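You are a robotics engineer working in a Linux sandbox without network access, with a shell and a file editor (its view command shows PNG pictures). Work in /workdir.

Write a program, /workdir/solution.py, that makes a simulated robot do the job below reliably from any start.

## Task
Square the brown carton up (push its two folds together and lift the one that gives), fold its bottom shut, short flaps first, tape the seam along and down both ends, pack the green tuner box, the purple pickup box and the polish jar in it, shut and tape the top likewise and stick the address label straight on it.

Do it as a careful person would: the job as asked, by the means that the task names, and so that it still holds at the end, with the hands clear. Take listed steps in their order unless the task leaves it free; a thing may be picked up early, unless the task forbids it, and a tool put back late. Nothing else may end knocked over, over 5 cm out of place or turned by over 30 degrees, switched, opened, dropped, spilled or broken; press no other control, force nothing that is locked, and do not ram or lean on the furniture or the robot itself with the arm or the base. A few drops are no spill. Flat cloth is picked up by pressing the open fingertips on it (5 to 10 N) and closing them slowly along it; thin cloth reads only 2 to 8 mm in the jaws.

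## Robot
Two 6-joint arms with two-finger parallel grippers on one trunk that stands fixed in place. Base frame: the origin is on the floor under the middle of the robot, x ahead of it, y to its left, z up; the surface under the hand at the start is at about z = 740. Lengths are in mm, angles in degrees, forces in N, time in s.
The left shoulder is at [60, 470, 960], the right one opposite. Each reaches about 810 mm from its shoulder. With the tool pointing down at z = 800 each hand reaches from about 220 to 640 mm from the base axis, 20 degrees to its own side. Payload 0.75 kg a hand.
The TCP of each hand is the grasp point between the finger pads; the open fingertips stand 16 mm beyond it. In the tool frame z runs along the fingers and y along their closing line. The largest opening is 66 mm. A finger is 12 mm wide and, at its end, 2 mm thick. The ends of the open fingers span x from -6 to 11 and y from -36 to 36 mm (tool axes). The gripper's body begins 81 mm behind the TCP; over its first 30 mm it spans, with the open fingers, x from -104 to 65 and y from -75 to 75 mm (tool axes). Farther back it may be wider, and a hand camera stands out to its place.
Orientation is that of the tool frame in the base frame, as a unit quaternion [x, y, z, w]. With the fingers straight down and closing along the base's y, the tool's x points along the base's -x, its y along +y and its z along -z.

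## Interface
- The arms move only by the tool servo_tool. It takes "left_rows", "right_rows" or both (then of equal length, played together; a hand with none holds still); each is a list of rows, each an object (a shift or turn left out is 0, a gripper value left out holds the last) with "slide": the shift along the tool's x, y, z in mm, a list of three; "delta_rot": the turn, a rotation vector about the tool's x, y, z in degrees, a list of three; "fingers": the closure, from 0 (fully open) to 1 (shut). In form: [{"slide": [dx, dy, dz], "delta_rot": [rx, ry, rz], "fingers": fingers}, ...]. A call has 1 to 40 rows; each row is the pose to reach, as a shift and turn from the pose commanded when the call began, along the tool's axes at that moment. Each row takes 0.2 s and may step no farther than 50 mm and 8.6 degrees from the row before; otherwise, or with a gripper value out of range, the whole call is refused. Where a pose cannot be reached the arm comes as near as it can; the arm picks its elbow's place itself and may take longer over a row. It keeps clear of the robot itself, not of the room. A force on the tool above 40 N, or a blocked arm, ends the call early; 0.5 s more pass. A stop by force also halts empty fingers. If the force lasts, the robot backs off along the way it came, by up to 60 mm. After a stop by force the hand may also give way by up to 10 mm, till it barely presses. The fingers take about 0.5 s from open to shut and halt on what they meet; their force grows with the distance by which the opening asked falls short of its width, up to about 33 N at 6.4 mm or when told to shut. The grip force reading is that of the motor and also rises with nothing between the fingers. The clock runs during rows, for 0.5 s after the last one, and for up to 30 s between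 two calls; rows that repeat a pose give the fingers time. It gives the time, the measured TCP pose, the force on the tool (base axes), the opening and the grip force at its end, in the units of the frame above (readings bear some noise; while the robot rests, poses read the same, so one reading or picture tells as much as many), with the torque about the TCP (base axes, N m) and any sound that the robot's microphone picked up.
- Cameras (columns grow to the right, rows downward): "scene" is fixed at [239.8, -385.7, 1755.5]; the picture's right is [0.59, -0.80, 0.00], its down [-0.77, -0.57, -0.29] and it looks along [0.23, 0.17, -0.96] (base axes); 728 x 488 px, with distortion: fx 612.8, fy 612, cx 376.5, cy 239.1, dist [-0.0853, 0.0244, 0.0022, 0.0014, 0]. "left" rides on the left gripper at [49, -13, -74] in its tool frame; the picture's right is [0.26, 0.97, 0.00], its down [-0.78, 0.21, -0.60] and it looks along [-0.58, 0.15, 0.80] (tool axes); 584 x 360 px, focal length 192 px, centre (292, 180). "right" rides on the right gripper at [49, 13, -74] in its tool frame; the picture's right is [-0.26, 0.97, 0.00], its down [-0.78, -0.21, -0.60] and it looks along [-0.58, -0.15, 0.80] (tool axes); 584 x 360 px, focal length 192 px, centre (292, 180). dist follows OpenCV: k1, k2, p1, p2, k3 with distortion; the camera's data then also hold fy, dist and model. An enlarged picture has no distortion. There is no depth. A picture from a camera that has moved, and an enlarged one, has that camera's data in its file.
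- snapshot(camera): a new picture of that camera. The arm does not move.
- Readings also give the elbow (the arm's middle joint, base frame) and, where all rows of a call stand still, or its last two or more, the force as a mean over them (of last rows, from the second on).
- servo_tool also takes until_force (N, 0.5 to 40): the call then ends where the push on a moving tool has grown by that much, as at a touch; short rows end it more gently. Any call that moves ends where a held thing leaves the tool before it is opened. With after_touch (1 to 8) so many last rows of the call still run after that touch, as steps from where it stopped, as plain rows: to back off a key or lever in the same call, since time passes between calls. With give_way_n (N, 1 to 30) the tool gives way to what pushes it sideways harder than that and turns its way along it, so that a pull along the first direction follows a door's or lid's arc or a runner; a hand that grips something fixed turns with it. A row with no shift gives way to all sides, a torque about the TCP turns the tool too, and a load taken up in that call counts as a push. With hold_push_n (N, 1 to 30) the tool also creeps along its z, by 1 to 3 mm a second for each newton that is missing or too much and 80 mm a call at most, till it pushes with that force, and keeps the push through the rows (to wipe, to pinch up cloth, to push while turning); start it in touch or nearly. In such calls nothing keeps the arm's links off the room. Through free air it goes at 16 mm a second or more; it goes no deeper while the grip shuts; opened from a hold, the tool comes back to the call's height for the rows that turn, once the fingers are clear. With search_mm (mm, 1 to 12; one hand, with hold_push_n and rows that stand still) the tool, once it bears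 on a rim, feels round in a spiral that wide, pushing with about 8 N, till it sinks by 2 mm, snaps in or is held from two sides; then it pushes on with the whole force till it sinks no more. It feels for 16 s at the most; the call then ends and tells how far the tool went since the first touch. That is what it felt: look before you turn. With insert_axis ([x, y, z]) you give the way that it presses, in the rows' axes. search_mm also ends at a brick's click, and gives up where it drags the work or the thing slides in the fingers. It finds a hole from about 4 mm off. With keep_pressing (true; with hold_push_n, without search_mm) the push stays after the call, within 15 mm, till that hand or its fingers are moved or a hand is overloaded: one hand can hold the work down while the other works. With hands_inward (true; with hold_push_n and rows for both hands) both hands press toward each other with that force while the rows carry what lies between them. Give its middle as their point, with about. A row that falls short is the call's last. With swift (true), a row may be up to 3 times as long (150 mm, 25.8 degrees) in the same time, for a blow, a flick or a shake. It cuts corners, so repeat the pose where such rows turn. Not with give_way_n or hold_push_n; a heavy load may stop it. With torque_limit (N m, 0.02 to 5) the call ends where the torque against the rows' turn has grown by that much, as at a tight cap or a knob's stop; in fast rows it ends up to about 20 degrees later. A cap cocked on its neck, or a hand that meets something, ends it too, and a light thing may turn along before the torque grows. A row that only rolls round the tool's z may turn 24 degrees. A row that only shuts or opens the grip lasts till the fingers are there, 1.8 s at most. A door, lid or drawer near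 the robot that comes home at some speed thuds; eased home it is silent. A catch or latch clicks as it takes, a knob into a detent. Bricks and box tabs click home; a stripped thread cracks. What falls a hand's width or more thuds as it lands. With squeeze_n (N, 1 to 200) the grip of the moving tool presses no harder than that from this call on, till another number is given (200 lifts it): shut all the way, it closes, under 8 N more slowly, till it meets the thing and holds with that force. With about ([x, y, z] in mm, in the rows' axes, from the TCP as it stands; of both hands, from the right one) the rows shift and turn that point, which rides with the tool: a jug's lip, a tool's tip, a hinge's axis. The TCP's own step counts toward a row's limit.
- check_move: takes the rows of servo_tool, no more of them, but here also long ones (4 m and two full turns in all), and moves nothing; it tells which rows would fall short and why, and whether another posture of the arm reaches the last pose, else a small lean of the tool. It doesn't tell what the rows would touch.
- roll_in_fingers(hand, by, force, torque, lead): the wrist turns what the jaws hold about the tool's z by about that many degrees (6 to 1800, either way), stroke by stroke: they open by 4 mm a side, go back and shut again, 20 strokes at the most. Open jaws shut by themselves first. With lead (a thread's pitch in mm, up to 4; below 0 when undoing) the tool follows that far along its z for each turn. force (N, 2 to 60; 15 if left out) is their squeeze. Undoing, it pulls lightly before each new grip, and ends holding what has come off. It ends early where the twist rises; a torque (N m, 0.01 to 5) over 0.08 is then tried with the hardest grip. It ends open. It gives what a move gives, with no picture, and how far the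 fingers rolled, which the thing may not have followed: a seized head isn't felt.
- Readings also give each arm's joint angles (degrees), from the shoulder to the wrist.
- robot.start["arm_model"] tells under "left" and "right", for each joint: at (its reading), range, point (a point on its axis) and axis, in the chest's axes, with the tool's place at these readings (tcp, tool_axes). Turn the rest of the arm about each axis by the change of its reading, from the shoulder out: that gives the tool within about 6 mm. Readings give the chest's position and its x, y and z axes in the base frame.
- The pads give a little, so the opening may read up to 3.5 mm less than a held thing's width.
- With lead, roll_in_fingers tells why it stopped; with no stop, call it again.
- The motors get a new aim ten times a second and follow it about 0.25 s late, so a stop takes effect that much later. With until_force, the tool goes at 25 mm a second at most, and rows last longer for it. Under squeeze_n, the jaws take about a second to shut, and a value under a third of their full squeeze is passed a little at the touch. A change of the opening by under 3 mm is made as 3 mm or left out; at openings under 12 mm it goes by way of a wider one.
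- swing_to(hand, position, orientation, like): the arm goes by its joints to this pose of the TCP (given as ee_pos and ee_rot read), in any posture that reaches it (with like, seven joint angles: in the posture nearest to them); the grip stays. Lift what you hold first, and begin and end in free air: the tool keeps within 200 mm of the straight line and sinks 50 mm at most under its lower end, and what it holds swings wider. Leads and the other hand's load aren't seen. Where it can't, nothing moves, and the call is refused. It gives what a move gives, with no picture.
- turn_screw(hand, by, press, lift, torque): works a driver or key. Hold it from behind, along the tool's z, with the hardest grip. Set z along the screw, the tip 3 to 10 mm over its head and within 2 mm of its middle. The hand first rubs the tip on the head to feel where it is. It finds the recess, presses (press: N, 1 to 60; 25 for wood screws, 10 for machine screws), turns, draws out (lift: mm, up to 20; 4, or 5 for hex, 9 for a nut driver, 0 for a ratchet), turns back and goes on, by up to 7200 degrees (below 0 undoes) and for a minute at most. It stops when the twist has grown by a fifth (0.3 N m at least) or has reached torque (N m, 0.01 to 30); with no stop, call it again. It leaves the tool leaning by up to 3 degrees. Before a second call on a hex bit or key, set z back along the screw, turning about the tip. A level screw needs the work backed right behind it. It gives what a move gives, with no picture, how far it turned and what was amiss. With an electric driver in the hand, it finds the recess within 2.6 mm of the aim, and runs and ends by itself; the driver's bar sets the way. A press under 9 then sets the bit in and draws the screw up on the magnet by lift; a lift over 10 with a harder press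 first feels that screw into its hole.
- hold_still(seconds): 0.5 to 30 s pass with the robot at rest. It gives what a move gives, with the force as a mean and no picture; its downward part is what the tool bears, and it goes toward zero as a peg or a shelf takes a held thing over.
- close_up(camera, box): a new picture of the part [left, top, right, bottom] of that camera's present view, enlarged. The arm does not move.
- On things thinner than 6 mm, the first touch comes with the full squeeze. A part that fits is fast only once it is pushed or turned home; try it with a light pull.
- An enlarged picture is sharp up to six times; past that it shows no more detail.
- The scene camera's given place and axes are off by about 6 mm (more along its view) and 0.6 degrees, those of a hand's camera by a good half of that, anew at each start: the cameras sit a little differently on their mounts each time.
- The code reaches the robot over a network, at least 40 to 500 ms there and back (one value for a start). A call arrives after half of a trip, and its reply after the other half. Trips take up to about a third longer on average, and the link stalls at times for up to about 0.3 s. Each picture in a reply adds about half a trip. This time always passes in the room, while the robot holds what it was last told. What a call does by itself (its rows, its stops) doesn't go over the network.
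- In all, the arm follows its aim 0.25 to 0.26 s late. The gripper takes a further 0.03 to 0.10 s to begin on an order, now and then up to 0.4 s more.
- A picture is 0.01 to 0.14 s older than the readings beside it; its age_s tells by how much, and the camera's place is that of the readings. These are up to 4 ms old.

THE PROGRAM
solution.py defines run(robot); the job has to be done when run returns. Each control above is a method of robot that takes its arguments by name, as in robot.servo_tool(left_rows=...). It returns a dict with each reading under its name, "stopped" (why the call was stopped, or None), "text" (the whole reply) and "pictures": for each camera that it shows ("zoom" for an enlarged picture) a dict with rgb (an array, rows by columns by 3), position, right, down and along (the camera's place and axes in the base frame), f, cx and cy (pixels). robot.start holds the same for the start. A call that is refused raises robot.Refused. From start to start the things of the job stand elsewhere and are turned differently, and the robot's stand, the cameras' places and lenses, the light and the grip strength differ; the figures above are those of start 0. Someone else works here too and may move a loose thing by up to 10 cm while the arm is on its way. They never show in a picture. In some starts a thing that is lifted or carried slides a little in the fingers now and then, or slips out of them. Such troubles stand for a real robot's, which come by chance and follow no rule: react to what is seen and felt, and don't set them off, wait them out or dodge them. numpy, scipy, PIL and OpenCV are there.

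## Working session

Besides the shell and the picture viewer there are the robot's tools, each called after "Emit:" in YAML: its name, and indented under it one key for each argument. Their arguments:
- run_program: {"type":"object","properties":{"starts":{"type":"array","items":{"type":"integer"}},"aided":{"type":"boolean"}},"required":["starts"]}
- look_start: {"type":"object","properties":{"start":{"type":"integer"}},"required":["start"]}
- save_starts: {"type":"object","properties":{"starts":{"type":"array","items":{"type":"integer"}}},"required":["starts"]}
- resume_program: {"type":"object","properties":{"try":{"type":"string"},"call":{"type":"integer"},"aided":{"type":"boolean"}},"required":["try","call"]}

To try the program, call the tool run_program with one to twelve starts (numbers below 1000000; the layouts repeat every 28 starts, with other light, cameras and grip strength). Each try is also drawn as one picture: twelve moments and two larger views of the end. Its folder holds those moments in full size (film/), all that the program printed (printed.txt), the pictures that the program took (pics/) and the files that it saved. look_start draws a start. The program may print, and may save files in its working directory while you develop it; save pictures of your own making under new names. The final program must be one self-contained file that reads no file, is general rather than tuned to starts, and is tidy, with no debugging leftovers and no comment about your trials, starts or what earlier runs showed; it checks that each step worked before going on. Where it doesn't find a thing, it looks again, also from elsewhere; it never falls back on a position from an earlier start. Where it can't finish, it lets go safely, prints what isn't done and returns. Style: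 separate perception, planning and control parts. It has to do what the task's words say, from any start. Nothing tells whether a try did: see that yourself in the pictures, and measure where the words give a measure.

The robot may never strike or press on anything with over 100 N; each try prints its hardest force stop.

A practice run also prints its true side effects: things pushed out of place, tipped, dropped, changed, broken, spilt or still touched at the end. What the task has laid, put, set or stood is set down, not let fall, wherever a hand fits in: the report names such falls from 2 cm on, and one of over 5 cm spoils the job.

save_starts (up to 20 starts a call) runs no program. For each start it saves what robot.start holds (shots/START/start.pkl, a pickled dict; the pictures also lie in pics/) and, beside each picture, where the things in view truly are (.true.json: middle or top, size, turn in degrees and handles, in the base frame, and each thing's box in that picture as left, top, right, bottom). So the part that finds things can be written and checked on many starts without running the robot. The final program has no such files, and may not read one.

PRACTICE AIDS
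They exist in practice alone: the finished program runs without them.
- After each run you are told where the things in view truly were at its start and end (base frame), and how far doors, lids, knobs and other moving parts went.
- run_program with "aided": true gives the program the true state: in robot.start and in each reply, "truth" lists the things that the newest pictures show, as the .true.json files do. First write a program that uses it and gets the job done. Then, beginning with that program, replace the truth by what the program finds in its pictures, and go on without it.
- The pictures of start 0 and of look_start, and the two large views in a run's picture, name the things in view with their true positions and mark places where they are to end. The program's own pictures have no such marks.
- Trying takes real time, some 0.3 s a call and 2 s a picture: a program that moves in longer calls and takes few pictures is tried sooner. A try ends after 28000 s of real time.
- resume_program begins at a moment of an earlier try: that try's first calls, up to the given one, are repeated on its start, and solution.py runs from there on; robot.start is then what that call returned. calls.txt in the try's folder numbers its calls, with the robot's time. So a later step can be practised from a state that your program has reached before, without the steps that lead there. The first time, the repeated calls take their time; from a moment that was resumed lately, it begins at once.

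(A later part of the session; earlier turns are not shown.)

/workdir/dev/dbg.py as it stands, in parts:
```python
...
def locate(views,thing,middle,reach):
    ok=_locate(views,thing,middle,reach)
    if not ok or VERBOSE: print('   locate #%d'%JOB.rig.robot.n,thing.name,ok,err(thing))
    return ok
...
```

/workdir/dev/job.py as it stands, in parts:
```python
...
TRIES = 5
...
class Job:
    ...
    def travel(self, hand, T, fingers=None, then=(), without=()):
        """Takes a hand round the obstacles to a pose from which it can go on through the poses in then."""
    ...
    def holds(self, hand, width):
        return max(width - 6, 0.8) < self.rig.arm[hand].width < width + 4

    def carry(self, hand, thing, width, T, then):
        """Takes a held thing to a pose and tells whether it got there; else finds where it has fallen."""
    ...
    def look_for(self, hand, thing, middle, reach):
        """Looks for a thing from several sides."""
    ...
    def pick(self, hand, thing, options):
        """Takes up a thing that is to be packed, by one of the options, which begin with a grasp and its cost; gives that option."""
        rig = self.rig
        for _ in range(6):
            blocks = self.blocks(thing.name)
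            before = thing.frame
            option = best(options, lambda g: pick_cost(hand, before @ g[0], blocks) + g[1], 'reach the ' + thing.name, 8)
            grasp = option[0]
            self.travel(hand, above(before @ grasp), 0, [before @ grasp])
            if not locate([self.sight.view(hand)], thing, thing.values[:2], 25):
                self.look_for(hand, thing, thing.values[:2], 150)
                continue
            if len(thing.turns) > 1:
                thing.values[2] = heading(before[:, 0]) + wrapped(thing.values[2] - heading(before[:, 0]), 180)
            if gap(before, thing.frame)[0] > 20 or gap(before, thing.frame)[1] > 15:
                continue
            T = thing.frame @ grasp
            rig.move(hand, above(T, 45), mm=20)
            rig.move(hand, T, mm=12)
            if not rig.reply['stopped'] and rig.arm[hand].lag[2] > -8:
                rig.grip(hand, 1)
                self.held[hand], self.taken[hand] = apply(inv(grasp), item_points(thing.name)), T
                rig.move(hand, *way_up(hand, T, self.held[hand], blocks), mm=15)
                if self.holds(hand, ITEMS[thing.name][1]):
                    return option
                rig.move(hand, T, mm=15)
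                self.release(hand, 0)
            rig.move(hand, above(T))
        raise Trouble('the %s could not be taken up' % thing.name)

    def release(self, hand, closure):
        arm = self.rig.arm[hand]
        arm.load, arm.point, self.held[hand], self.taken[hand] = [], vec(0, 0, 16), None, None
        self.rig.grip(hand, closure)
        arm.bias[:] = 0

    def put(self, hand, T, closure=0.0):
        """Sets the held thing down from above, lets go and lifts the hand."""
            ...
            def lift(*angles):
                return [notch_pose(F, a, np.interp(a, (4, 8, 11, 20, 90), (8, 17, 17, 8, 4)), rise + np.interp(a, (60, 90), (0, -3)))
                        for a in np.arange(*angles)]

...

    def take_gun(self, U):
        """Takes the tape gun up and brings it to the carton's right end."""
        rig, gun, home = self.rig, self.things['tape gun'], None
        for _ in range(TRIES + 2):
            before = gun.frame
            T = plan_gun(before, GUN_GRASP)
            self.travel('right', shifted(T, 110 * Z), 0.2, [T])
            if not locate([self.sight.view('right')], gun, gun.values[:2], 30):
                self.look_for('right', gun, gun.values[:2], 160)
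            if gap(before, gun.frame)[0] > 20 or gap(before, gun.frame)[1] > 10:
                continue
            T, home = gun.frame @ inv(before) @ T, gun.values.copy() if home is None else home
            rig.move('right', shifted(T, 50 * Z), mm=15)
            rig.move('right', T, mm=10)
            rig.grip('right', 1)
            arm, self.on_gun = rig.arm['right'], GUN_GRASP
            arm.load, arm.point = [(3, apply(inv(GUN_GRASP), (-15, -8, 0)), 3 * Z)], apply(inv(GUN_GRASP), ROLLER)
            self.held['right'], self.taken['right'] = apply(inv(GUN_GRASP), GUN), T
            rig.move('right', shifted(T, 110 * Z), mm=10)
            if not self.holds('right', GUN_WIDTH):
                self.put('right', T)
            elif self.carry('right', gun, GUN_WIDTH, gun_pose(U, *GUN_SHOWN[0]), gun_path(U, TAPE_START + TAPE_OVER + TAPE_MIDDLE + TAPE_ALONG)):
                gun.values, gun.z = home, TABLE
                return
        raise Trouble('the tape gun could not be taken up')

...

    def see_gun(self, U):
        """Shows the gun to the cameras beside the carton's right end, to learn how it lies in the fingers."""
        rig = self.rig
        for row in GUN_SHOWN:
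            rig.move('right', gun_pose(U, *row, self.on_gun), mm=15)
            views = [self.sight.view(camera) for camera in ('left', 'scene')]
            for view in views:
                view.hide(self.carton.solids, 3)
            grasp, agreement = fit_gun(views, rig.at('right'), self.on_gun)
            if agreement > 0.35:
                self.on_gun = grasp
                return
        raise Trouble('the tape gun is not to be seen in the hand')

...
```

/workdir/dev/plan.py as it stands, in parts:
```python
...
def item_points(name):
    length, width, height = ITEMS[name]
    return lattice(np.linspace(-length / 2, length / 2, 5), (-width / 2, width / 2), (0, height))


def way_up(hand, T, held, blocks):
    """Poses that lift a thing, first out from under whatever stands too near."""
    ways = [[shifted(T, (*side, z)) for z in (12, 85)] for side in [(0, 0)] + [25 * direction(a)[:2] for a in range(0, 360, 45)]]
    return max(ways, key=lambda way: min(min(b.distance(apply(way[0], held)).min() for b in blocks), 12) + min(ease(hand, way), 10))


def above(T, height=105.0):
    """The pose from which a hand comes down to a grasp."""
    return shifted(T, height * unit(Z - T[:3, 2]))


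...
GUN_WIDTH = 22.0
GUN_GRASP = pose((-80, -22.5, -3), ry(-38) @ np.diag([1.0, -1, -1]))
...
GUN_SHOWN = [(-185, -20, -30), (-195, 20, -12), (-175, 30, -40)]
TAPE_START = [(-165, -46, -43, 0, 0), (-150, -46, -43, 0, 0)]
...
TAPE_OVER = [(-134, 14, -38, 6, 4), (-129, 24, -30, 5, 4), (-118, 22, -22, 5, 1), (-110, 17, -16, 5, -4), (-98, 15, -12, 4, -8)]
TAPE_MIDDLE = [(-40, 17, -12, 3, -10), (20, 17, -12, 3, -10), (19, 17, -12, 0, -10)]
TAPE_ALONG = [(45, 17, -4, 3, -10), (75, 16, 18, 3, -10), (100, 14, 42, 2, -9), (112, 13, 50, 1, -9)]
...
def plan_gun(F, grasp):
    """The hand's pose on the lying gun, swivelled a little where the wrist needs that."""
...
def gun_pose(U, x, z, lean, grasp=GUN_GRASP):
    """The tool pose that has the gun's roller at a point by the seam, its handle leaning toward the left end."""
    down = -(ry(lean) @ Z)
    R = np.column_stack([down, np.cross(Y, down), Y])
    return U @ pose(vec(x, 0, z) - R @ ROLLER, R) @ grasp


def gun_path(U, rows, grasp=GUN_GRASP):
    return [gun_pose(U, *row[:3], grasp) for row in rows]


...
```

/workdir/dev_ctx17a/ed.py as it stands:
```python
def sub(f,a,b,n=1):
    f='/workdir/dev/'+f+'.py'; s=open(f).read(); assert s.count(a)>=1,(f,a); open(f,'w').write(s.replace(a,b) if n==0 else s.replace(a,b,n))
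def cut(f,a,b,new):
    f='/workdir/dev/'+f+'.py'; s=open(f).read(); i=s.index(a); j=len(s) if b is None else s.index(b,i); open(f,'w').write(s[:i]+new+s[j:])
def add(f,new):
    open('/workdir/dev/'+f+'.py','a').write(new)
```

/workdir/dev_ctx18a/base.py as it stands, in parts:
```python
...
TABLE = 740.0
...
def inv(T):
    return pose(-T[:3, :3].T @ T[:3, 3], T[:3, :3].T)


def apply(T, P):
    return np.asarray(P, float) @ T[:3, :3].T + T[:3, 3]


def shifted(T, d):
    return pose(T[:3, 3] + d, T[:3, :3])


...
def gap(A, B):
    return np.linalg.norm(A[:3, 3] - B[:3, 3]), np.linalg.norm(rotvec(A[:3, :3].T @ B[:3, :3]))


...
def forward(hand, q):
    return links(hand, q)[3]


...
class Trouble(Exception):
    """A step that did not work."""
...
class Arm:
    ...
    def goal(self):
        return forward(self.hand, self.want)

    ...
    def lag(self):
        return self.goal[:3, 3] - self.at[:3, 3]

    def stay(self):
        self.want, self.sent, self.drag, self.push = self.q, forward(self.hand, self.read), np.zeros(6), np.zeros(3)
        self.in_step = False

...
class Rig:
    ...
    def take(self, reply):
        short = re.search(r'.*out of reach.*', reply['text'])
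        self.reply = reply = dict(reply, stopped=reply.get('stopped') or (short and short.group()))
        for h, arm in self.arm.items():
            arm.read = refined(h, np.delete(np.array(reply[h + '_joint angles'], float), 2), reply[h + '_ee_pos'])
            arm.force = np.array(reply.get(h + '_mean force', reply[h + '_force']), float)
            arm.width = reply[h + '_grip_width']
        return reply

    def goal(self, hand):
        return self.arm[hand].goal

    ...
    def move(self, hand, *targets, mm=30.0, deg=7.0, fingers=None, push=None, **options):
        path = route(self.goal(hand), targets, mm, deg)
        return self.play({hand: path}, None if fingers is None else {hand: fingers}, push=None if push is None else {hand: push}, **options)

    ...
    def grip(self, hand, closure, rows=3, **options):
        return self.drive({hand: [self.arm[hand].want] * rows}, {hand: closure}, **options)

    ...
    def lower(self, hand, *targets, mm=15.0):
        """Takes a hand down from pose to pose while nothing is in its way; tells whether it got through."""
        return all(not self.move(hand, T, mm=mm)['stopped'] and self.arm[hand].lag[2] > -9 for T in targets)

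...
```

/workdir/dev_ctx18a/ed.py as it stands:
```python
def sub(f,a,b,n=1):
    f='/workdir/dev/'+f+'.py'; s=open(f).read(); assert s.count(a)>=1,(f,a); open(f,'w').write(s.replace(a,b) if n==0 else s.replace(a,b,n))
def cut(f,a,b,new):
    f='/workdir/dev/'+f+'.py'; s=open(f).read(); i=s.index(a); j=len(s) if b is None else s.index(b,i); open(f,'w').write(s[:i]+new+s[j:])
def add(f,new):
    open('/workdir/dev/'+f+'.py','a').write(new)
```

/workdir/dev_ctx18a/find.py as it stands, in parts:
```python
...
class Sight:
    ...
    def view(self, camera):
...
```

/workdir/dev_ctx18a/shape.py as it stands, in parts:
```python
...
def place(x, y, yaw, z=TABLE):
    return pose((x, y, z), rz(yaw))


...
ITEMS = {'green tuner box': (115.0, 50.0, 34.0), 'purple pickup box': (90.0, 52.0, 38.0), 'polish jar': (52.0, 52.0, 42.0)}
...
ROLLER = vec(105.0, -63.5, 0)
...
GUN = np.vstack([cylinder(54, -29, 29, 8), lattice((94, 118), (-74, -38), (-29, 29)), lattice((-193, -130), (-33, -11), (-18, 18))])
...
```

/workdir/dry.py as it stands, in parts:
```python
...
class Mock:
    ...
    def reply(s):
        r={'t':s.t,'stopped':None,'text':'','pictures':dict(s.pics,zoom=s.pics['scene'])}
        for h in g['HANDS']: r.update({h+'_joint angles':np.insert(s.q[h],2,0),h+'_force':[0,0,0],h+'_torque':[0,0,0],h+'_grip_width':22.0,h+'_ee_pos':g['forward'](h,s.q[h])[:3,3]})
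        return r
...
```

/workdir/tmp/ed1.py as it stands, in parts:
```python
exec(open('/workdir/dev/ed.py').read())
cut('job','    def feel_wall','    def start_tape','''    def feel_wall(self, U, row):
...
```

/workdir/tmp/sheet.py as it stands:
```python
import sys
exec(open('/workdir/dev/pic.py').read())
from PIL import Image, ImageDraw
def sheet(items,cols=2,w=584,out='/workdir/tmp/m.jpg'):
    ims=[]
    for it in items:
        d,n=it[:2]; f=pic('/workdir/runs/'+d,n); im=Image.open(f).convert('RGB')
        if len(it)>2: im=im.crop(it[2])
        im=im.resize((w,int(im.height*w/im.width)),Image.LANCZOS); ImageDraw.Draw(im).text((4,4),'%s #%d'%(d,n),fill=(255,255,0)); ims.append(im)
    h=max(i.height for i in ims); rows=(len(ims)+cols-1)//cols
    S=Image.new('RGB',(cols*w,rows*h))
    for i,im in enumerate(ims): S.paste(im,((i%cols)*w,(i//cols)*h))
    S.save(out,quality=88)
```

View /workdir/tmp/m.jpg

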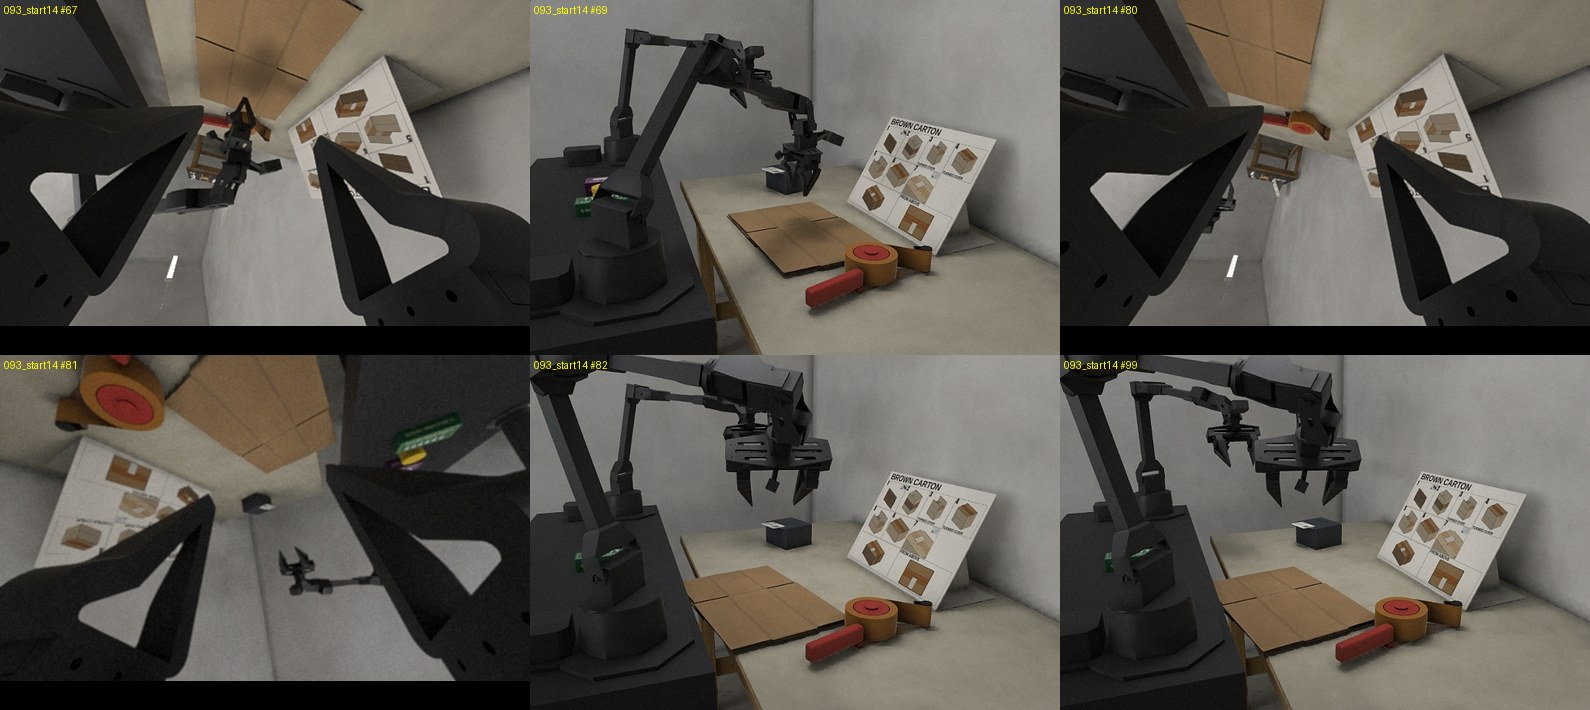

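```bash
cd /workdir; python3 -c "
exec(open('tmp/sheet.py').read())
sheet([('093_start7',n) for n in (54,65,67,87)],2,700)"; grep -n "def pick_cost" -B22 -A32 dev/plan.py; grep -n "def grasps_of" -A22 dev/plan.py; cat dev/geo.py | sed -n 1,45p
```

```text
3-    jar = name == 'polish jar'
4-    return [(pose((along, 0, 26 + 0.3 * abs(lean)), rz(turn) @ ry(tilt) @ rot(X, lean) @ aim(-Z, Y)), abs(tilt) / 200 + abs(lean) / 40 + abs(along) / 150)
5-            for turn in range(0, 360, 20 if jar else 180) for tilt in (-30, -15, 0, 15, 30)
6-            for lean in ((0,) if jar else (-10, -5, 0, 5, 10)) for along in ((0,) if jar else (-28, 0, 28))]
7-
8-
9-def item_points(name):
10-    length, width, height = ITEMS[name]
11-    return lattice(np.linspace(-length / 2, length / 2, 5), (-width / 2, width / 2), (0, height))
12-
13-
14-def way_up(hand, T, held, blocks):
15-    """Poses that lift a thing, first out from under whatever stands too near."""
16-    ways = [[shifted(T, (*side, z)) for z in (12, 85)] for side in [(0, 0)] + [25 * direction(a)[:2] for a in range(0, 360, 45)]]
17-    return max(ways, key=lambda way: min(min(b.distance(apply(way[0], held)).min() for b in blocks), 12) + min(ease(hand, way), 10))
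18-
19-
20-def above(T, height=105.0):
21-    """The pose from which a hand comes down to a grasp."""
22-    return shifted(T, height * unit(Z - T[:3, 2]))
23-
24-
25:def pick_cost(hand, T, blocks):
26-    return strain(hand, [above(T), T]) + shortfall(clearance(line(above(T), T), blocks), 14, 3)
27-
28-
29-def jaws_level(R):
30-    """The nearest tool axes in which the jaws close on the level."""
31-    y = unit(R[:, 1] * (1, 1, 0))
32-    return aim(R[:, 2] - y * (y @ R[:, 2]), y)
33-
34-
35-def stop_pose(F, azimuth, flip):
36-    """The left hand's shut fingers on the table, as a stop for the flat carton's left fold."""
37-    way = direction(azimuth)
38-    return F @ pose((-30, 131, 1), aim(leaning(way, 42), -way) @ rz(flip)) @ pose((-5, 0, -16))
39-
40-
41-def notch_pose(F, corner, preload=0.0, rise=0.0):
42-    """The right hand, open, with its lower fingertip in the lying carton's right fold."""
43-    R = aim(leaning(Y, 25), Y)
44-    tip = vec(-25, preload - LENGTH / 2, 2 + rise) + WIDTH * (rot(X, -corner) @ -Y)
45-    return F @ pose(tip - R @ vec(0, -33, 16), R)
46-
47-
48-def lying(F, corner):
49-    return Carton((*F[:2, 3], heading(F[:, 0]), corner, 0, 0, 0, 0))
50-
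51-
52-def edge_points(solids):
53-    return np.vstack([np.linspace(s[i], s[j], 9) for s in solids for i, j in ((0, 3), (0, 4), (0, 2), (0, 1), (7, 6), (7, 5), (7, 3))])
54-
55-
56-def room_for(carton, blocks):
57-    points = edge_points(carton.solids)
1:def grasps_of(name):
2-    """Tool poses on a thing that is to be packed, in its frame, each with what speaks against it."""
3-    jar = name == 'polish jar'
4-    return [(pose((along, 0, 26 + 0.3 * abs(lean)), rz(turn) @ ry(tilt) @ rot(X, lean) @ aim(-Z, Y)), abs(tilt) / 200 + abs(lean) / 40 + abs(along) / 150)
5-            for turn in range(0, 360, 20 if jar else 180) for tilt in (-30, -15, 0, 15, 30)
6-            for lean in ((0,) if jar else (-10, -5, 0, 5, 10)) for along in ((0,) if jar else (-28, 0, 28))]
7-
8-
9-def item_points(name):
10-    length, width, height = ITEMS[name]
11-    return lattice(np.linspace(-length / 2, length / 2, 5), (-width / 2, width / 2), (0, height))
12-
13-
14-def way_up(hand, T, held, blocks):
15-    """Poses that lift a thing, first out from under whatever stands too near."""
16-    ways = [[shifted(T, (*side, z)) for z in (12, 85)] for side in [(0, 0)] + [25 * direction(a)[:2] for a in range(0, 360, 45)]]
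17-    return max(ways, key=lambda way: min(min(b.distance(apply(way[0], held)).min() for b in blocks), 12) + min(ease(hand, way), 10))
18-
19-
20-def above(T, height=105.0):
21-    """The pose from which a hand comes down to a grasp."""
22-    return shifted(T, height * unit(Z - T[:3, 2]))
23-
def clearance(path, blocks, opening=66.0):
    points = hand_points(opening)
    points = np.vstack([apply(T, points) for T in path])
    return min([999.0] + [float(b.distance(points).min()) for b in blocks])


def ease(hand, path, flip=0):
    """How far, in degrees, an arm stays from its limits, its own body and a straight wrist along a path; below 0: out of reach."""
    first = postures(hand, path[0])
    qs = follow(hand, path, first[flip]) if first else None
    if qs is None or min(margin(q) for q in qs) < 0.5:
        return -99.0
    points = np.vstack([apply(T, hand_points()) for T in path])
    own = np.hypot(points[:, 0] - 60, points[:, 1] - 470 * SIDE[hand]).min() - 95
    step = np.abs(np.diff(qs, axis=0)).max() if len(qs) > 1 else 0
    return min(min(margin(q) for q in qs), (qs[:, 2].min() - 18), 160 - qs[:, 2].max(), np.abs(qs[:, 4]).min() - 4,
               PLATFORM.distance(points).min() - 8, POST.distance(points).min(), own, 60 - step)


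def way_round(hand, qa, qb, blocks, held=None, attempt=0):
    """Joint angles that take an arm from qa to qb clear of the obstacles."""
    room = 25.0 + 15 * attempt
    points = hand_points() if held is None else np.vstack([hand_points(), held])
    blocks = blocks + [TOP, PLATFORM, POST, column(hand)]

    def free(q):
        _, fore, _, tool = links(hand, q)
        P = np.vstack([apply(tool, points), apply(fore, FOREARM)])
        return np.array([b.distance(P).min() for b in blocks]), tool[:3, 3]

    (ca, pa), (cb, pb) = free(qa), free(qb)

    def steps(a, b):
        n = int(np.ceil(np.max(np.abs(b - a) / (3, 3, 4, 6, 6, 6)))) + 1
        return np.linspace(a, b, n + 1)[1:]

    def passable(a, b):
        qs = steps(a, b)
        for q in qs[np.argsort(np.arange(len(qs)) % 4, kind='stable')]:
            c, p = free(q)
            need = np.minimum(room, np.minimum(ca + 0.15 * np.linalg.norm(p - pa), cb + 0.15 * np.linalg.norm(p - pb)) - 3)
            if (c < need).any():
                return False
        return True
```

View /workdir/tmp/m.jpg

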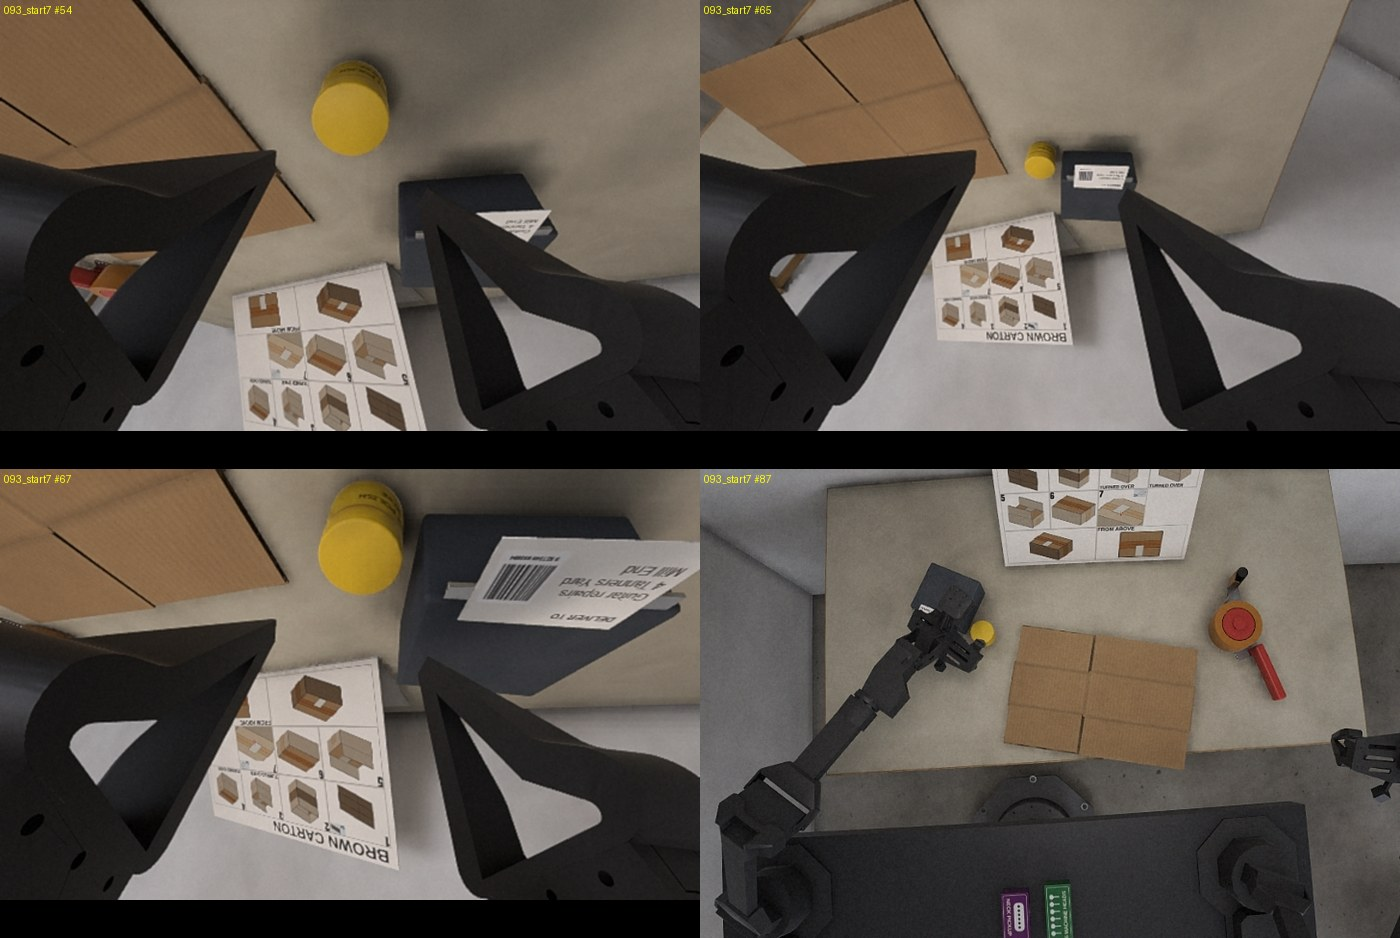

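```bash
cd /workdir; cat dev/t9.py | head -40; sed -n '/^def shortfall/,$p' dev/geo.py; grep -n "def hand_points" -B12 -A12 dev/*.py | cut -d- -f2- | cut -c1-170; grep -n "class Block" -A22 dev/shape.py; grep -n "def things_of_the_job" -A30 dev/shape.py
```

```text
import os,sys; os.chdir('/workdir/tmp')
exec(open('/workdir/solution.py').read())
from builtins import print
np.set_printoptions(precision=0,suppress=True)
LAY=pickle.load(open('layouts.pkl','rb'))
def blocks_of(L):
    T=things_of_the_job(); out=[]
    for k in ('tape gun','label feeder','leaflet'): T[k].values=np.array(LAY[L][k],float); out+=T[k].blocks
    return out
def tr(f,*a):
    try: return f(*a)
    except Trouble as e: return 'NO '+str(e)
def kept(path):
    out=[]
    with open(path,'rb') as f:
        try:
            while True:
                ws,extra=pickle.load(f); vs=[]
                for w in ws:
                    v=object.__new__(View); v.__dict__.update(w); v.optics=Optics(); v.optics.__dict__.update(w['optics']); v.scores={}
                    l=np.log(cv2.GaussianBlur(v.rgb.astype(np.float32),(0,0),0.7)+6); v.tones=np.dstack([l[...,0]-l[...,1],l[...,2]-l[...,1],l[...,1]]); vs.append(v)
                out.append((vs,*extra))
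        except EOFError: return out
def draw(v,sets,P=None,half=90,k=4):
    im=cv2.resize(v.rgb[...,::-1],None,fx=k,fy=k,interpolation=cv2.INTER_CUBIC); im=np.ascontiguousarray((255*(im/255.)**0.75).astype(np.uint8))
    for solids,c in sets:
        for s in solids:
            px=(v.project(s)+.5)*k-.5; cv2.polylines(im,[np.round(px[hull(px)]).astype(np.int32)],True,c,1)
    if P is None: return im
    u=(v.project(P)*k).astype(int); h=half*k; im=cv2.copyMakeBorder(im,h,h,h,h,0); u=np.clip(u,0,(im.shape[1]-2*h,im.shape[0]-2*h)); return im[u[1]:u[1]+2*h,u[0]:u[0]+2*h]
def why(hand,path,flip=0):
    path=path[:1]+route(path[0],path[1:],40,10)
    first=postures(hand,path[0]); qs=follow(hand,path,first[flip]) if first else None
    if qs is None: return 'far'
    P=np.vstack([apply(T,hand_points()) for T in path])
    v={'J%d:'%(i+1):np.minimum(qs[:,i]-LOW[i],HIGH[i]-qs[:,i]).min() for i in range(6)}
    v.update(elb=qs[:,2].min()-18,fold=160-qs[:,2].max(),w=np.abs(qs[:,4]).min()-4,pl=PLATFORM.distance(P).min()-8,po=POST.distance(P).min(),st=60-np.abs(np.diff(qs,axis=0)).max())
    k=min(v,key=v.get); return '%s%d'%(k,v[k])+('/%d'%qs[:,2].min() if qs[:,2].min()<62 else '')
exec(sys.argv[1])
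def shortfall(value, enough, least):
    """0 where a margin is enough, 1 where it is the least that will do, and steeply more below that."""
    return (max(enough - value, 0) / (enough - least)) ** 2


def strain(hand, path):
    return shortfall(ease(hand, path), 20, 3)


def best(options, cost, what, limit=4.0):
    """The option of the least cost, which has to be under the limit."""
    value, option = min(((cost(o), o) for o in options), key=lambda pair: pair[0], default=(np.inf, None))
    if value > limit:
        raise Trouble('no way to %s' % what)
    return option
121-def finger_points(opening, side):
122-    return np.vstack([lattice((-3 - 0.25 * d, 11 + 0.24 * d), [side * (opening / 2 + w) for w in (0, 2 + 0.36 * d)], (16 - d,))
123-                      for d in (0, 20, 42, 65)])
124-
125-
126-BODY = np.vstack([lattice((-25, 25), (-75, -38, 0, 38, 75), (-72, -97)),
127-                  lattice((-104, -65), (-22, 22), (-81, -108, -135)),
128-                  lattice((45, 66), (-22, 22), (-66, -86)),
129-                  lattice((-32, 32), (-28, 28), (-120, -160, -200, -225))])
130-FOREARM = lattice((-30, 30), (-30, 30), (0, 75, 150, 225, 290))
131-
132-
dev/shape.py:133:def hand_points(opening=66.0):
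134-    """Points on the outside of a hand, in the tool frame."""
135-    return np.vstack([finger_points(opening, -1), finger_points(opening, 1), BODY])
136-
137-
138-class Block:
139-    """An obstacle: a box given by the pose of its middle and its size."""
140-
141-    def __init__(self, T, size):
142-        self.T, self.half = T, np.asarray(size, float) / 2
143-
144-    def distance(self, points):
145-        d = np.abs((points - self.T[:3, 3]) @ self.T[:3, :3]) - self.half
138:class Block:
139-    """An obstacle: a box given by the pose of its middle and its size."""
140-
141-    def __init__(self, T, size):
142-        self.T, self.half = T, np.asarray(size, float) / 2
143-
144-    def distance(self, points):
145-        d = np.abs((points - self.T[:3, 3]) @ self.T[:3, :3]) - self.half
146-        return np.linalg.norm(np.maximum(d, 0), axis=-1) + np.minimum(d.max(axis=-1), 0)
147-
148-    @property
149-    def corners(self):
150-        return apply(self.T, cuboid(2 * self.half))
151-
152-
153-def standing_block(T, size):
154-    return Block(T @ pose((0, 0, size[2] / 2)), size)
155-
156-
157-SHELF = 833.0
158-PLATFORM = Block(pose((-120, 0, SHELF - 200)), (600, 1180, 400))
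159-POST = Block(pose((-250, 0, 1200)), (240, 240, 800))
160-TOP = Block(pose((600, 0, TABLE - 100)), (900, 2400, 200))
```

```bash
cd /workdir; sed -n 60,120p dev/shape.py; sed -n 160,185p dev/shape.py; python3 dev/t9.py "
st=pickle.load(open('/workdir/runs/093_start7/states.pkl','rb'))
T=things_of_the_job()
for k in ('tape gun','label feeder','leaflet'): T[k].values=st['things'][k][0]; print(k,T[k].values)
bl=[b for k in ('tape gun','label feeder','leaflet') for b in T[k].blocks]
F=place(591,47,0)
print([np.round(b.distance(apply(F,(0,0,20)))) for b in bl])
for turn in range(0,360,20):
    o=[]
    for tilt in (-30,-15,0,15,30):
        G=F@pose((0,0,26),rz(turn)@ry(tilt)@aim(-Z,Y))
        o.append('%4.0f/%4.0f/%3.0f'%(clearance(line(above(G),G),bl),clearance(line(above(G),G),bl,54),ease('left',[above(G),G])))
    print(turn,*o)
"
```

```text
    c, s = WIDTH / 2 * np.cos(np.radians(corner)), WIDTH / 2 * np.sin(np.radians(corner))
    return place(x, y, yaw) @ pose((0, -c, CARD + s), np.column_stack([Y, -Z, -X]))


class Carton:
    """The carton: values are x, y, its turn, its corner's angle and the angles of the upper flaps; z tells how it stands."""

    name = 'carton'
    LYING, BOTTOM_UP, TOP_UP = TABLE, TABLE + 136.5, TABLE + 53.5

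    def __init__(self, values=None, z=TABLE):
        self.values, self.z = None if values is None else np.array(values, float), z

    @property
    def base(self):
        return place(*self.values[:3])

    @property
    def frame(self):
        x, y, yaw, corner = self.values[:4]
        return lying_frame(x, y, yaw, corner) if self.z == self.LYING else place(x, y, yaw + 90, self.z)

    @property
    def seam(self):
        """The frame in the middle of the upper opening, at the height of the short flaps' hinges."""
        return self.frame @ pose((0, 0, hinge_height(WIDTH)))

    def hinge(self, side):
        """The frame on an upper flap's hinge: x along it, y inward, z up."""
        F, length = wall_frames(self.values[3])[SIDES.index(side)]
        return self.frame @ F @ pose((0, 0, hinge_height(length)))

    @property
    def solids(self):
        return carton_solids(self.frame, self.values[3], self.values[4:], [90.0 * (self.z == self.TOP_UP)] * 4)

    def parts(self, values):
        return {'brown': Carton(values, self.z).solids}

    @property
    def blocks(self):
        P = apply(inv(self.base), np.vstack(self.solids))
        return [Block(self.base @ pose((P.min(0) + P.max(0)) / 2), np.ptp(P, axis=0))]


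ITEMS = {'green tuner box': (115.0, 50.0, 34.0), 'purple pickup box': (90.0, 52.0, 38.0), 'polish jar': (52.0, 52.0, 42.0)}
FEEDER, LABEL = (120.0, 118.0, 75.0), (46.0, 76.0, 0.4)
EASEL = pose(R=ry(30))
HANDLE = cuboid((129, 18, 29), (-125, -24, 0))
ROLL = cylinder(52.5, -23, 25, 24) + (0, 1.5, 0)
ROLLER = vec(105.0, -63.5, 0)
ON_ROLLER = cylinder(12, -23, 25, 12) + ROLLER
STRIP = np.array([(x, y, z) for x, y in ((47, 23), (46, 22), (95, -70), (94, -71)) for z in (-23, 25)], float)
GUN = np.vstack([cylinder(54, -29, 29, 8), lattice((94, 118), (-74, -38), (-29, 29)), lattice((-193, -130), (-33, -11), (-18, 18))])


def item_solids(name, T):
    size = ITEMS[name]
    return [apply(T, cylinder(size[0] / 2, 0, size[2]) if name == 'polish jar' else cuboid(size, (0, 0, size[2] / 2)))]


TOP = Block(pose((600, 0, TABLE - 100)), (900, 2400, 200))


def column(hand):
    return Block(pose((60, 470 * SIDE[hand], 900)), (150, 150, 180))


def arm_blocks(hand, q):
    upper, fore, _, tool = links(hand, q)
    return [Block(upper @ pose((15, 0, 150)), (110, 80, 380)), Block(fore @ pose((0, 0, 150)), (70, 75, 340)),
            Block(tool @ pose((-19, 0, -105)), (172, 50, 75)), Block(tool @ pose((0, 0, -85)), (52, 152, 30)),
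            Block(tool @ pose((0, 0, -28)), (44, 100, 88)), Block(tool @ pose((0, 0, -165)), (66, 60, 130))]


def direction(azimuth, down=0.0):
    return rz(azimuth) @ ry(down) @ X


def level(azimuth, down, roll=0.0):
    """Tool axes with the fingers pointing this way and the jaws level, the camera under them; then rolled."""
    return aim(direction(azimuth, down), direction(azimuth + 90)) @ rz(roll)


def leaning(way, angle):
    """The direction that leans from straight down toward a level direction by this angle."""
    return -Z * np.cos(np.radians(angle)) + unit(way) * np.sin(np.radians(angle))
tape gun [ 579. -516.   20.]
label feeder [672. 124. -24.]
leaflet [ 758. -211.   -1.]
[np.float64(494.0), np.float64(594.0), np.float64(548.0), np.float64(45.0), np.float64(66.0), np.float64(172.0)]
0    4/   5/-99   -2/   2/-99   -7/  -1/-99   -9/  -7/-99  -16/ -16/-99
20   12/  16/-99   12/  13/-99    8/   5/-99   -1/  -3/-99  -24/ -24/-99
40   22/  23/-99   26/  26/-99   14/  16/-99    2/   2/-99  -31/ -31/-99
60   34/  33/-99   37/  36/-99   26/  24/-99    0/   0/-99  -31/ -31/-99
80   26/  28/-99   25/  27/-99   12/  14/-99    0/   0/-99  -11/ -11/-99
100   16/  20/-99    8/  11/-99    0/   0/-99   -7/  -7/-99  -16/ -16/-99
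120    4/   8/-99    1/   3/-99   -4/   0/-99   -7/  -7/-99  -16/ -15/  3
140   -3/   1/-99   -5/   1/-99   -7/  -1/-99   -9/  -3/-99   -7/  -4/-99
160  -17/ -11/-99   -9/  -9/-99   -7/  -1/-99   -6/  -0/-99   -6/   0/  4
180  -20/ -20/-99  -12/  -9/-99  -10/  -4/-99   -7/  -1/-99   -1/   2/-99
200  -25/ -25/-99   -6/  -8/-99    3/  -2/-99    5/   5/-99    7/  11/-99
220  -25/ -25/-99   -4/  -2/-99    6/   9/-99   18/  19/-99   15/  16/-99
240  -25/ -25/-99   -4/  -4/-99   15/  15/-99   30/  28/-99   28/  26/-99
260  -17/ -17/-99   -6/  -5/-99    5/   6/-99   19/  20/-99   19/  21/-99
280  -20/ -20/-99   -9/  -9/-99   -1/   0/-99    5/   7/-99   11/  14/-99
300  -14/ -12/  3  -12/  -9/-99   -8/  -3/-99   -4/   1/-99    1/   6/-99
320   -4/  -1/  6   -5/  -3/-99   -9/  -3/-99   -7/  -1/-99   -5/   1/-99
340   -5/   1/  4   -6/   0/-99   -6/  -0/-99   -7/  -7/-99  -16/ -10/-99
```

```bash
cd /workdir; sed -n 73,78p dev/plan.py; python3 dev/t9.py "
st=pickle.load(open('/workdir/runs/093_start14/states.pkl','rb'))
T=things_of_the_job()
for k in ('tape gun','label feeder','leaflet'): T[k].values=st['things'][k][0]; print(k,T[k].values, LAY[14][k])
bl=[b for k in ('tape gun','label feeder','leaflet') for b in T[k].blocks]
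here=place(472,-67,4)
room=min(room_for(lying(here,2),bl),20); print(room)
def terms(F):
    s=squarings(F,bl)
    return np.round([shortfall(min(room_for(lying(blend(here, F, t), 2), bl) for t in (0.33, 0.67)),room,room-10),shortfall(room_for(lying(F, 2), bl), 30, 10),pick_cost('right', notch_pose(F, 2, -25), bl),shortfall(F[0, 3], 470, 400),min(s.values(),default=20)],1).tolist(), min(s,key=s.get,default=None)
for v in [(472,-67,4),(330,-115,10),(355,-120,-10),(355,-120,0),(355,-100,0),(355,-80,0),(375,-80,0),(395,-80,0),(395,-60,0),(395,-40,0),(415,-60,0),(415,-40,0),(395,-60,-10),(395,-80,-10),(395,-20,0)]: print(v,*terms(place(*v)))
"
```

```text
def overbend_cost(F, slide, blocks):
    moved = F @ pose((0, 11 - slide, 0))
    return (shortfall(room_for(lying(moved, OVERBENT + 3), blocks), 20, 6) + 0.3 * (slide > 0) + slide / 300
            + strain('right', [notch_pose(moved, a) for a in (90, 115, OVERBENT)]))


tape gun [ 531. -422.   18.] (np.float64(551.4290855959674), np.float64(-494.5322223511048), 13.0)
label feeder [584. 235.  16.] (np.float64(610.7104411524501), np.float64(189.507777125085), 3.0)
leaflet [ 714. -182.    2.] [ 701. -180.    3.]
5.141611785029035
(472, -67, 4) [0.0, 1.5, 5.6, 0.0, 0.7] ((-90, 0), 0)
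(330, -115, 10) [1.4, 2.9, 0.3, 4.0, 0.4] ((-90, 0), 0)
(355, -120, -10) [3.3, 0.2, 0.5, 2.7, 0.0] ((-90, 0), 0)
(355, -120, 0) [3.3, 4.6, 0.2, 2.7, 0.0] ((-90, 0), 0)
(355, -100, 0) [2.3, 3.9, 0.0, 2.7, 0.0] ((-90, 0), 0)
(355, -80, 0) [0.1, 1.1, 0.0, 2.7, 0.0] ((-90, 0), 0)
(375, -80, 0) [0.4, 1.8, 0.0, 1.8, 0.0] ((-90, 0), 0)
(395, -80, 0) [1.0, 2.7, 0.0, 1.1, 0.0] ((-90, 0), 0)
(395, -60, 0) [0.0, 0.5, 0.0, 1.1, 0.0] ((-90, 0), 0)
(395, -40, 0) [0.0, 0.0, 0.0, 1.1, 0.4] ((-90, 0), 25)
(415, -60, 0) [0.0, 1.0, 0.0, 0.6, 0.2] ((-90, 0), 0)
(415, -40, 0) [0.0, 0.0, 0.0, 0.6, 0.5] ((-90, 0), 50)
(395, -60, -10) [0.2, 0.7, 0.0, 1.1, 0.0] ((-90, 0), 0)
(395, -80, -10) [2.0, 3.1, 0.0, 1.1, 0.0] ((-90, 0), 0)
(395, -20, 0) [0.0, 0.0, 0.0, 1.1, 0.5] ((-90, 0), 50)
```

```bash
cd /workdir; grep -n "def packings" -A22 dev/plan.py; python3 - <<'E'
exec(open('/workdir/dev/ed.py').read())
sub('base',"""        for h, arm in self.arm.items():
            if h + ' hand' in stop or list(moving) == [h]:
                arm.stay()
            elif 'out of reach' not in stop:
                arm.sent = forward(h, arm.read)
""","""        for h, arm in self.arm.items():
            if h + ' hand' in stop or list(moving) == [h]:
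                arm.stay()
            elif 'out of reach' not in stop:
                arm.sent, arm.in_step = forward(h, arm.read), False
""")
sub('job',"""            rig.move(hand, above(T, 45), mm=20)
            rig.move(hand, T, mm=12)
            if not rig.reply['stopped'] and rig.arm[hand].lag[2] > -8:
                rig.grip(hand, 1)
                self.held[hand], self.taken[hand] = apply(inv(grasp), item_points(thing.name)), T
                rig.move(hand, *way_up(hand, T, self.held[hand], blocks), mm=15)
                if self.holds(hand, ITEMS[thing.name][1]):
                    return option
                rig.move(hand, T, mm=15)
                self.release(hand, 0)
            rig.move(hand, above(T))
""","""            if rig.lower(hand, *(above(T, height) for height in (70, 45, 22, 0))):
                self.held[hand] = apply(inv(grasp), item_points(thing.name))
                if self.lift(hand, ITEMS[thing.name][1], way_up(hand, T, self.held[hand], blocks)):
                    return option
            else:
                options = [o for o in options if gap(o[0], grasp)[1] > 12]
            rig.move(hand, above(T))
""")
sub('job',"""        for _ in range(6):
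            blocks = self.blocks(thing.name)""","""        for _ in range(2 * TRIES):
            blocks = self.blocks(thing.name)""")
sub('job',"""    def release(self, hand, closure):""","""    def lift(self, hand, width, path):
        \"\"\"Shuts the fingers and lifts them; tells whether they hold a thing of this width. If not, they let go of what they have.\"\"\"
        rig = self.rig
        self.taken[hand] = rig.goal(hand)
        rig.grip(hand, 1)
        if self.holds(hand, width) and not rig.move(hand, *path, mm=12)['stopped'] and self.holds(hand, width):
            return True
        if rig.arm[hand].width > 3:
            rig.move(hand, self.taken[hand], mm=12)
        self.release(hand, 0)
        return False

    def release(self, hand, closure):""")
cut('job',"    def take_gun(self, U):","    def see_gun(self, U):",'''    def pick_gun(self):
        rig, gun, arm = self.rig, self.things['tape gun'], self.rig.arm['right']
        for _ in range(2 * TRIES):
            before = gun.frame
            T = plan_gun(before, GUN_GRASP)
            self.travel('right', shifted(T, 110 * Z), 0.2, [T])
            if not locate([self.sight.view('right')], gun, gun.values[:2], 30):
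                self.look_for('right', gun, gun.values[:2], 160)
            if gap(before, gun.frame)[0] > 20 or gap(before, gun.frame)[1] > 10:
                continue
            T, self.on_gun = gun.frame @ inv(before) @ T, GUN_GRASP
            self.gun_home = gun.values.copy() if self.gun_home is None else self.gun_home
            if rig.lower('right', *(shifted(T, height * Z) for height in (45, 20, 0))):
                arm.load, arm.point = [(3, apply(inv(GUN_GRASP), (-15, -8, 0)), 3 * Z)], apply(inv(GUN_GRASP), ROLLER)
                self.held['right'] = apply(inv(GUN_GRASP), GUN)
                if self.lift('right', GUN_WIDTH, [shifted(T, 110 * Z)]):
                    return
            rig.move('right', shifted(T, 110 * Z))
        raise Trouble('the tape gun could not be taken up')

    def take_gun(self, U):
        """Takes the tape gun up and brings it to the carton's right end."""
        for _ in range(TRIES):
            self.pick_gun()
            if self.carry('right', self.things['tape gun'], GUN_WIDTH, gun_pose(U, *GUN_SHOWN[0]),
                          gun_path(U, TAPE_START + TAPE_OVER + TAPE_MIDDLE + TAPE_ALONG)):
                return
        raise Trouble('the tape gun keeps slipping')

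    def return_gun(self):
        """Lays the tape gun down where it was first taken."""
        gun, home = self.things['tape gun'], place(*self.gun_home)
        for _ in range(TRIES):
            T = plan_gun(home, self.on_gun)
            if self.carry('right', gun, GUN_WIDTH, shifted(T, 100 * Z), [T]) and self.put('right', T, GUN_WIDTH, 0.2):
                gun.values, gun.z = self.gun_home.copy(), TABLE
                return
            shift, turn = gap(gun.frame, home)
            if shift < 25 and turn < 15:
                return
            self.pick_gun()
        raise Trouble('the tape gun keeps slipping')

''')
E
grep -n "self.put(" dev/job.py
```

```text
474:def packings(hand, carton, name, blocks):
475-    """The grasps by which a thing can be set in the carton: each with its cost and the thing's turn there."""
476-    out, known = [], {}
477-    for grasp, cost in grasps_of(name):
478-        if abs(grasp[2, 1]) < 0.01:
479-            turns = [t - heading(grasp[:3, 1]) for t in (90, 270)]
480-            poses = [packed_frame(carton, name, t) @ grasp for t in turns]
481-            for T in poses:
482-                key = tuple(T.round(2).ravel() + 0.0)
483-                known[key] = known[key] if key in known else packing_cost(hand, T, blocks)
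484-            out.append(min(((grasp, cost + known[tuple(T.round(2).ravel() + 0.0)], t) for T, t in zip(poses, turns)), key=lambda o: o[1]))
485-    return [option for option in out if option[1] < 6]
486-
487-
488-ON_FEEDER = pose((-60, 0, FEEDER[2]))
489-
490-
491-def label_pose(F, pinch, slope, back=0.0, up=0.0):
492-    """The left hand's fingertips, one above the other, on a label; pinch gives their place along its edge, their azimuth and roll."""
493-    along, azimuth, roll = pinch
494-    return F @ fingertip_pose(vec(-14, along, up) - back * direction(azimuth), level(azimuth, slope, roll), Z)
495-
496-
168:                self.put('left', T)
603:            if self.carry('right', gun, GUN_WIDTH, shifted(T, 100 * Z), [T]) and self.put('right', T, GUN_WIDTH, 0.2):
805:                    self.put('right', path[-1])
904:                self.put(hand, T)
```

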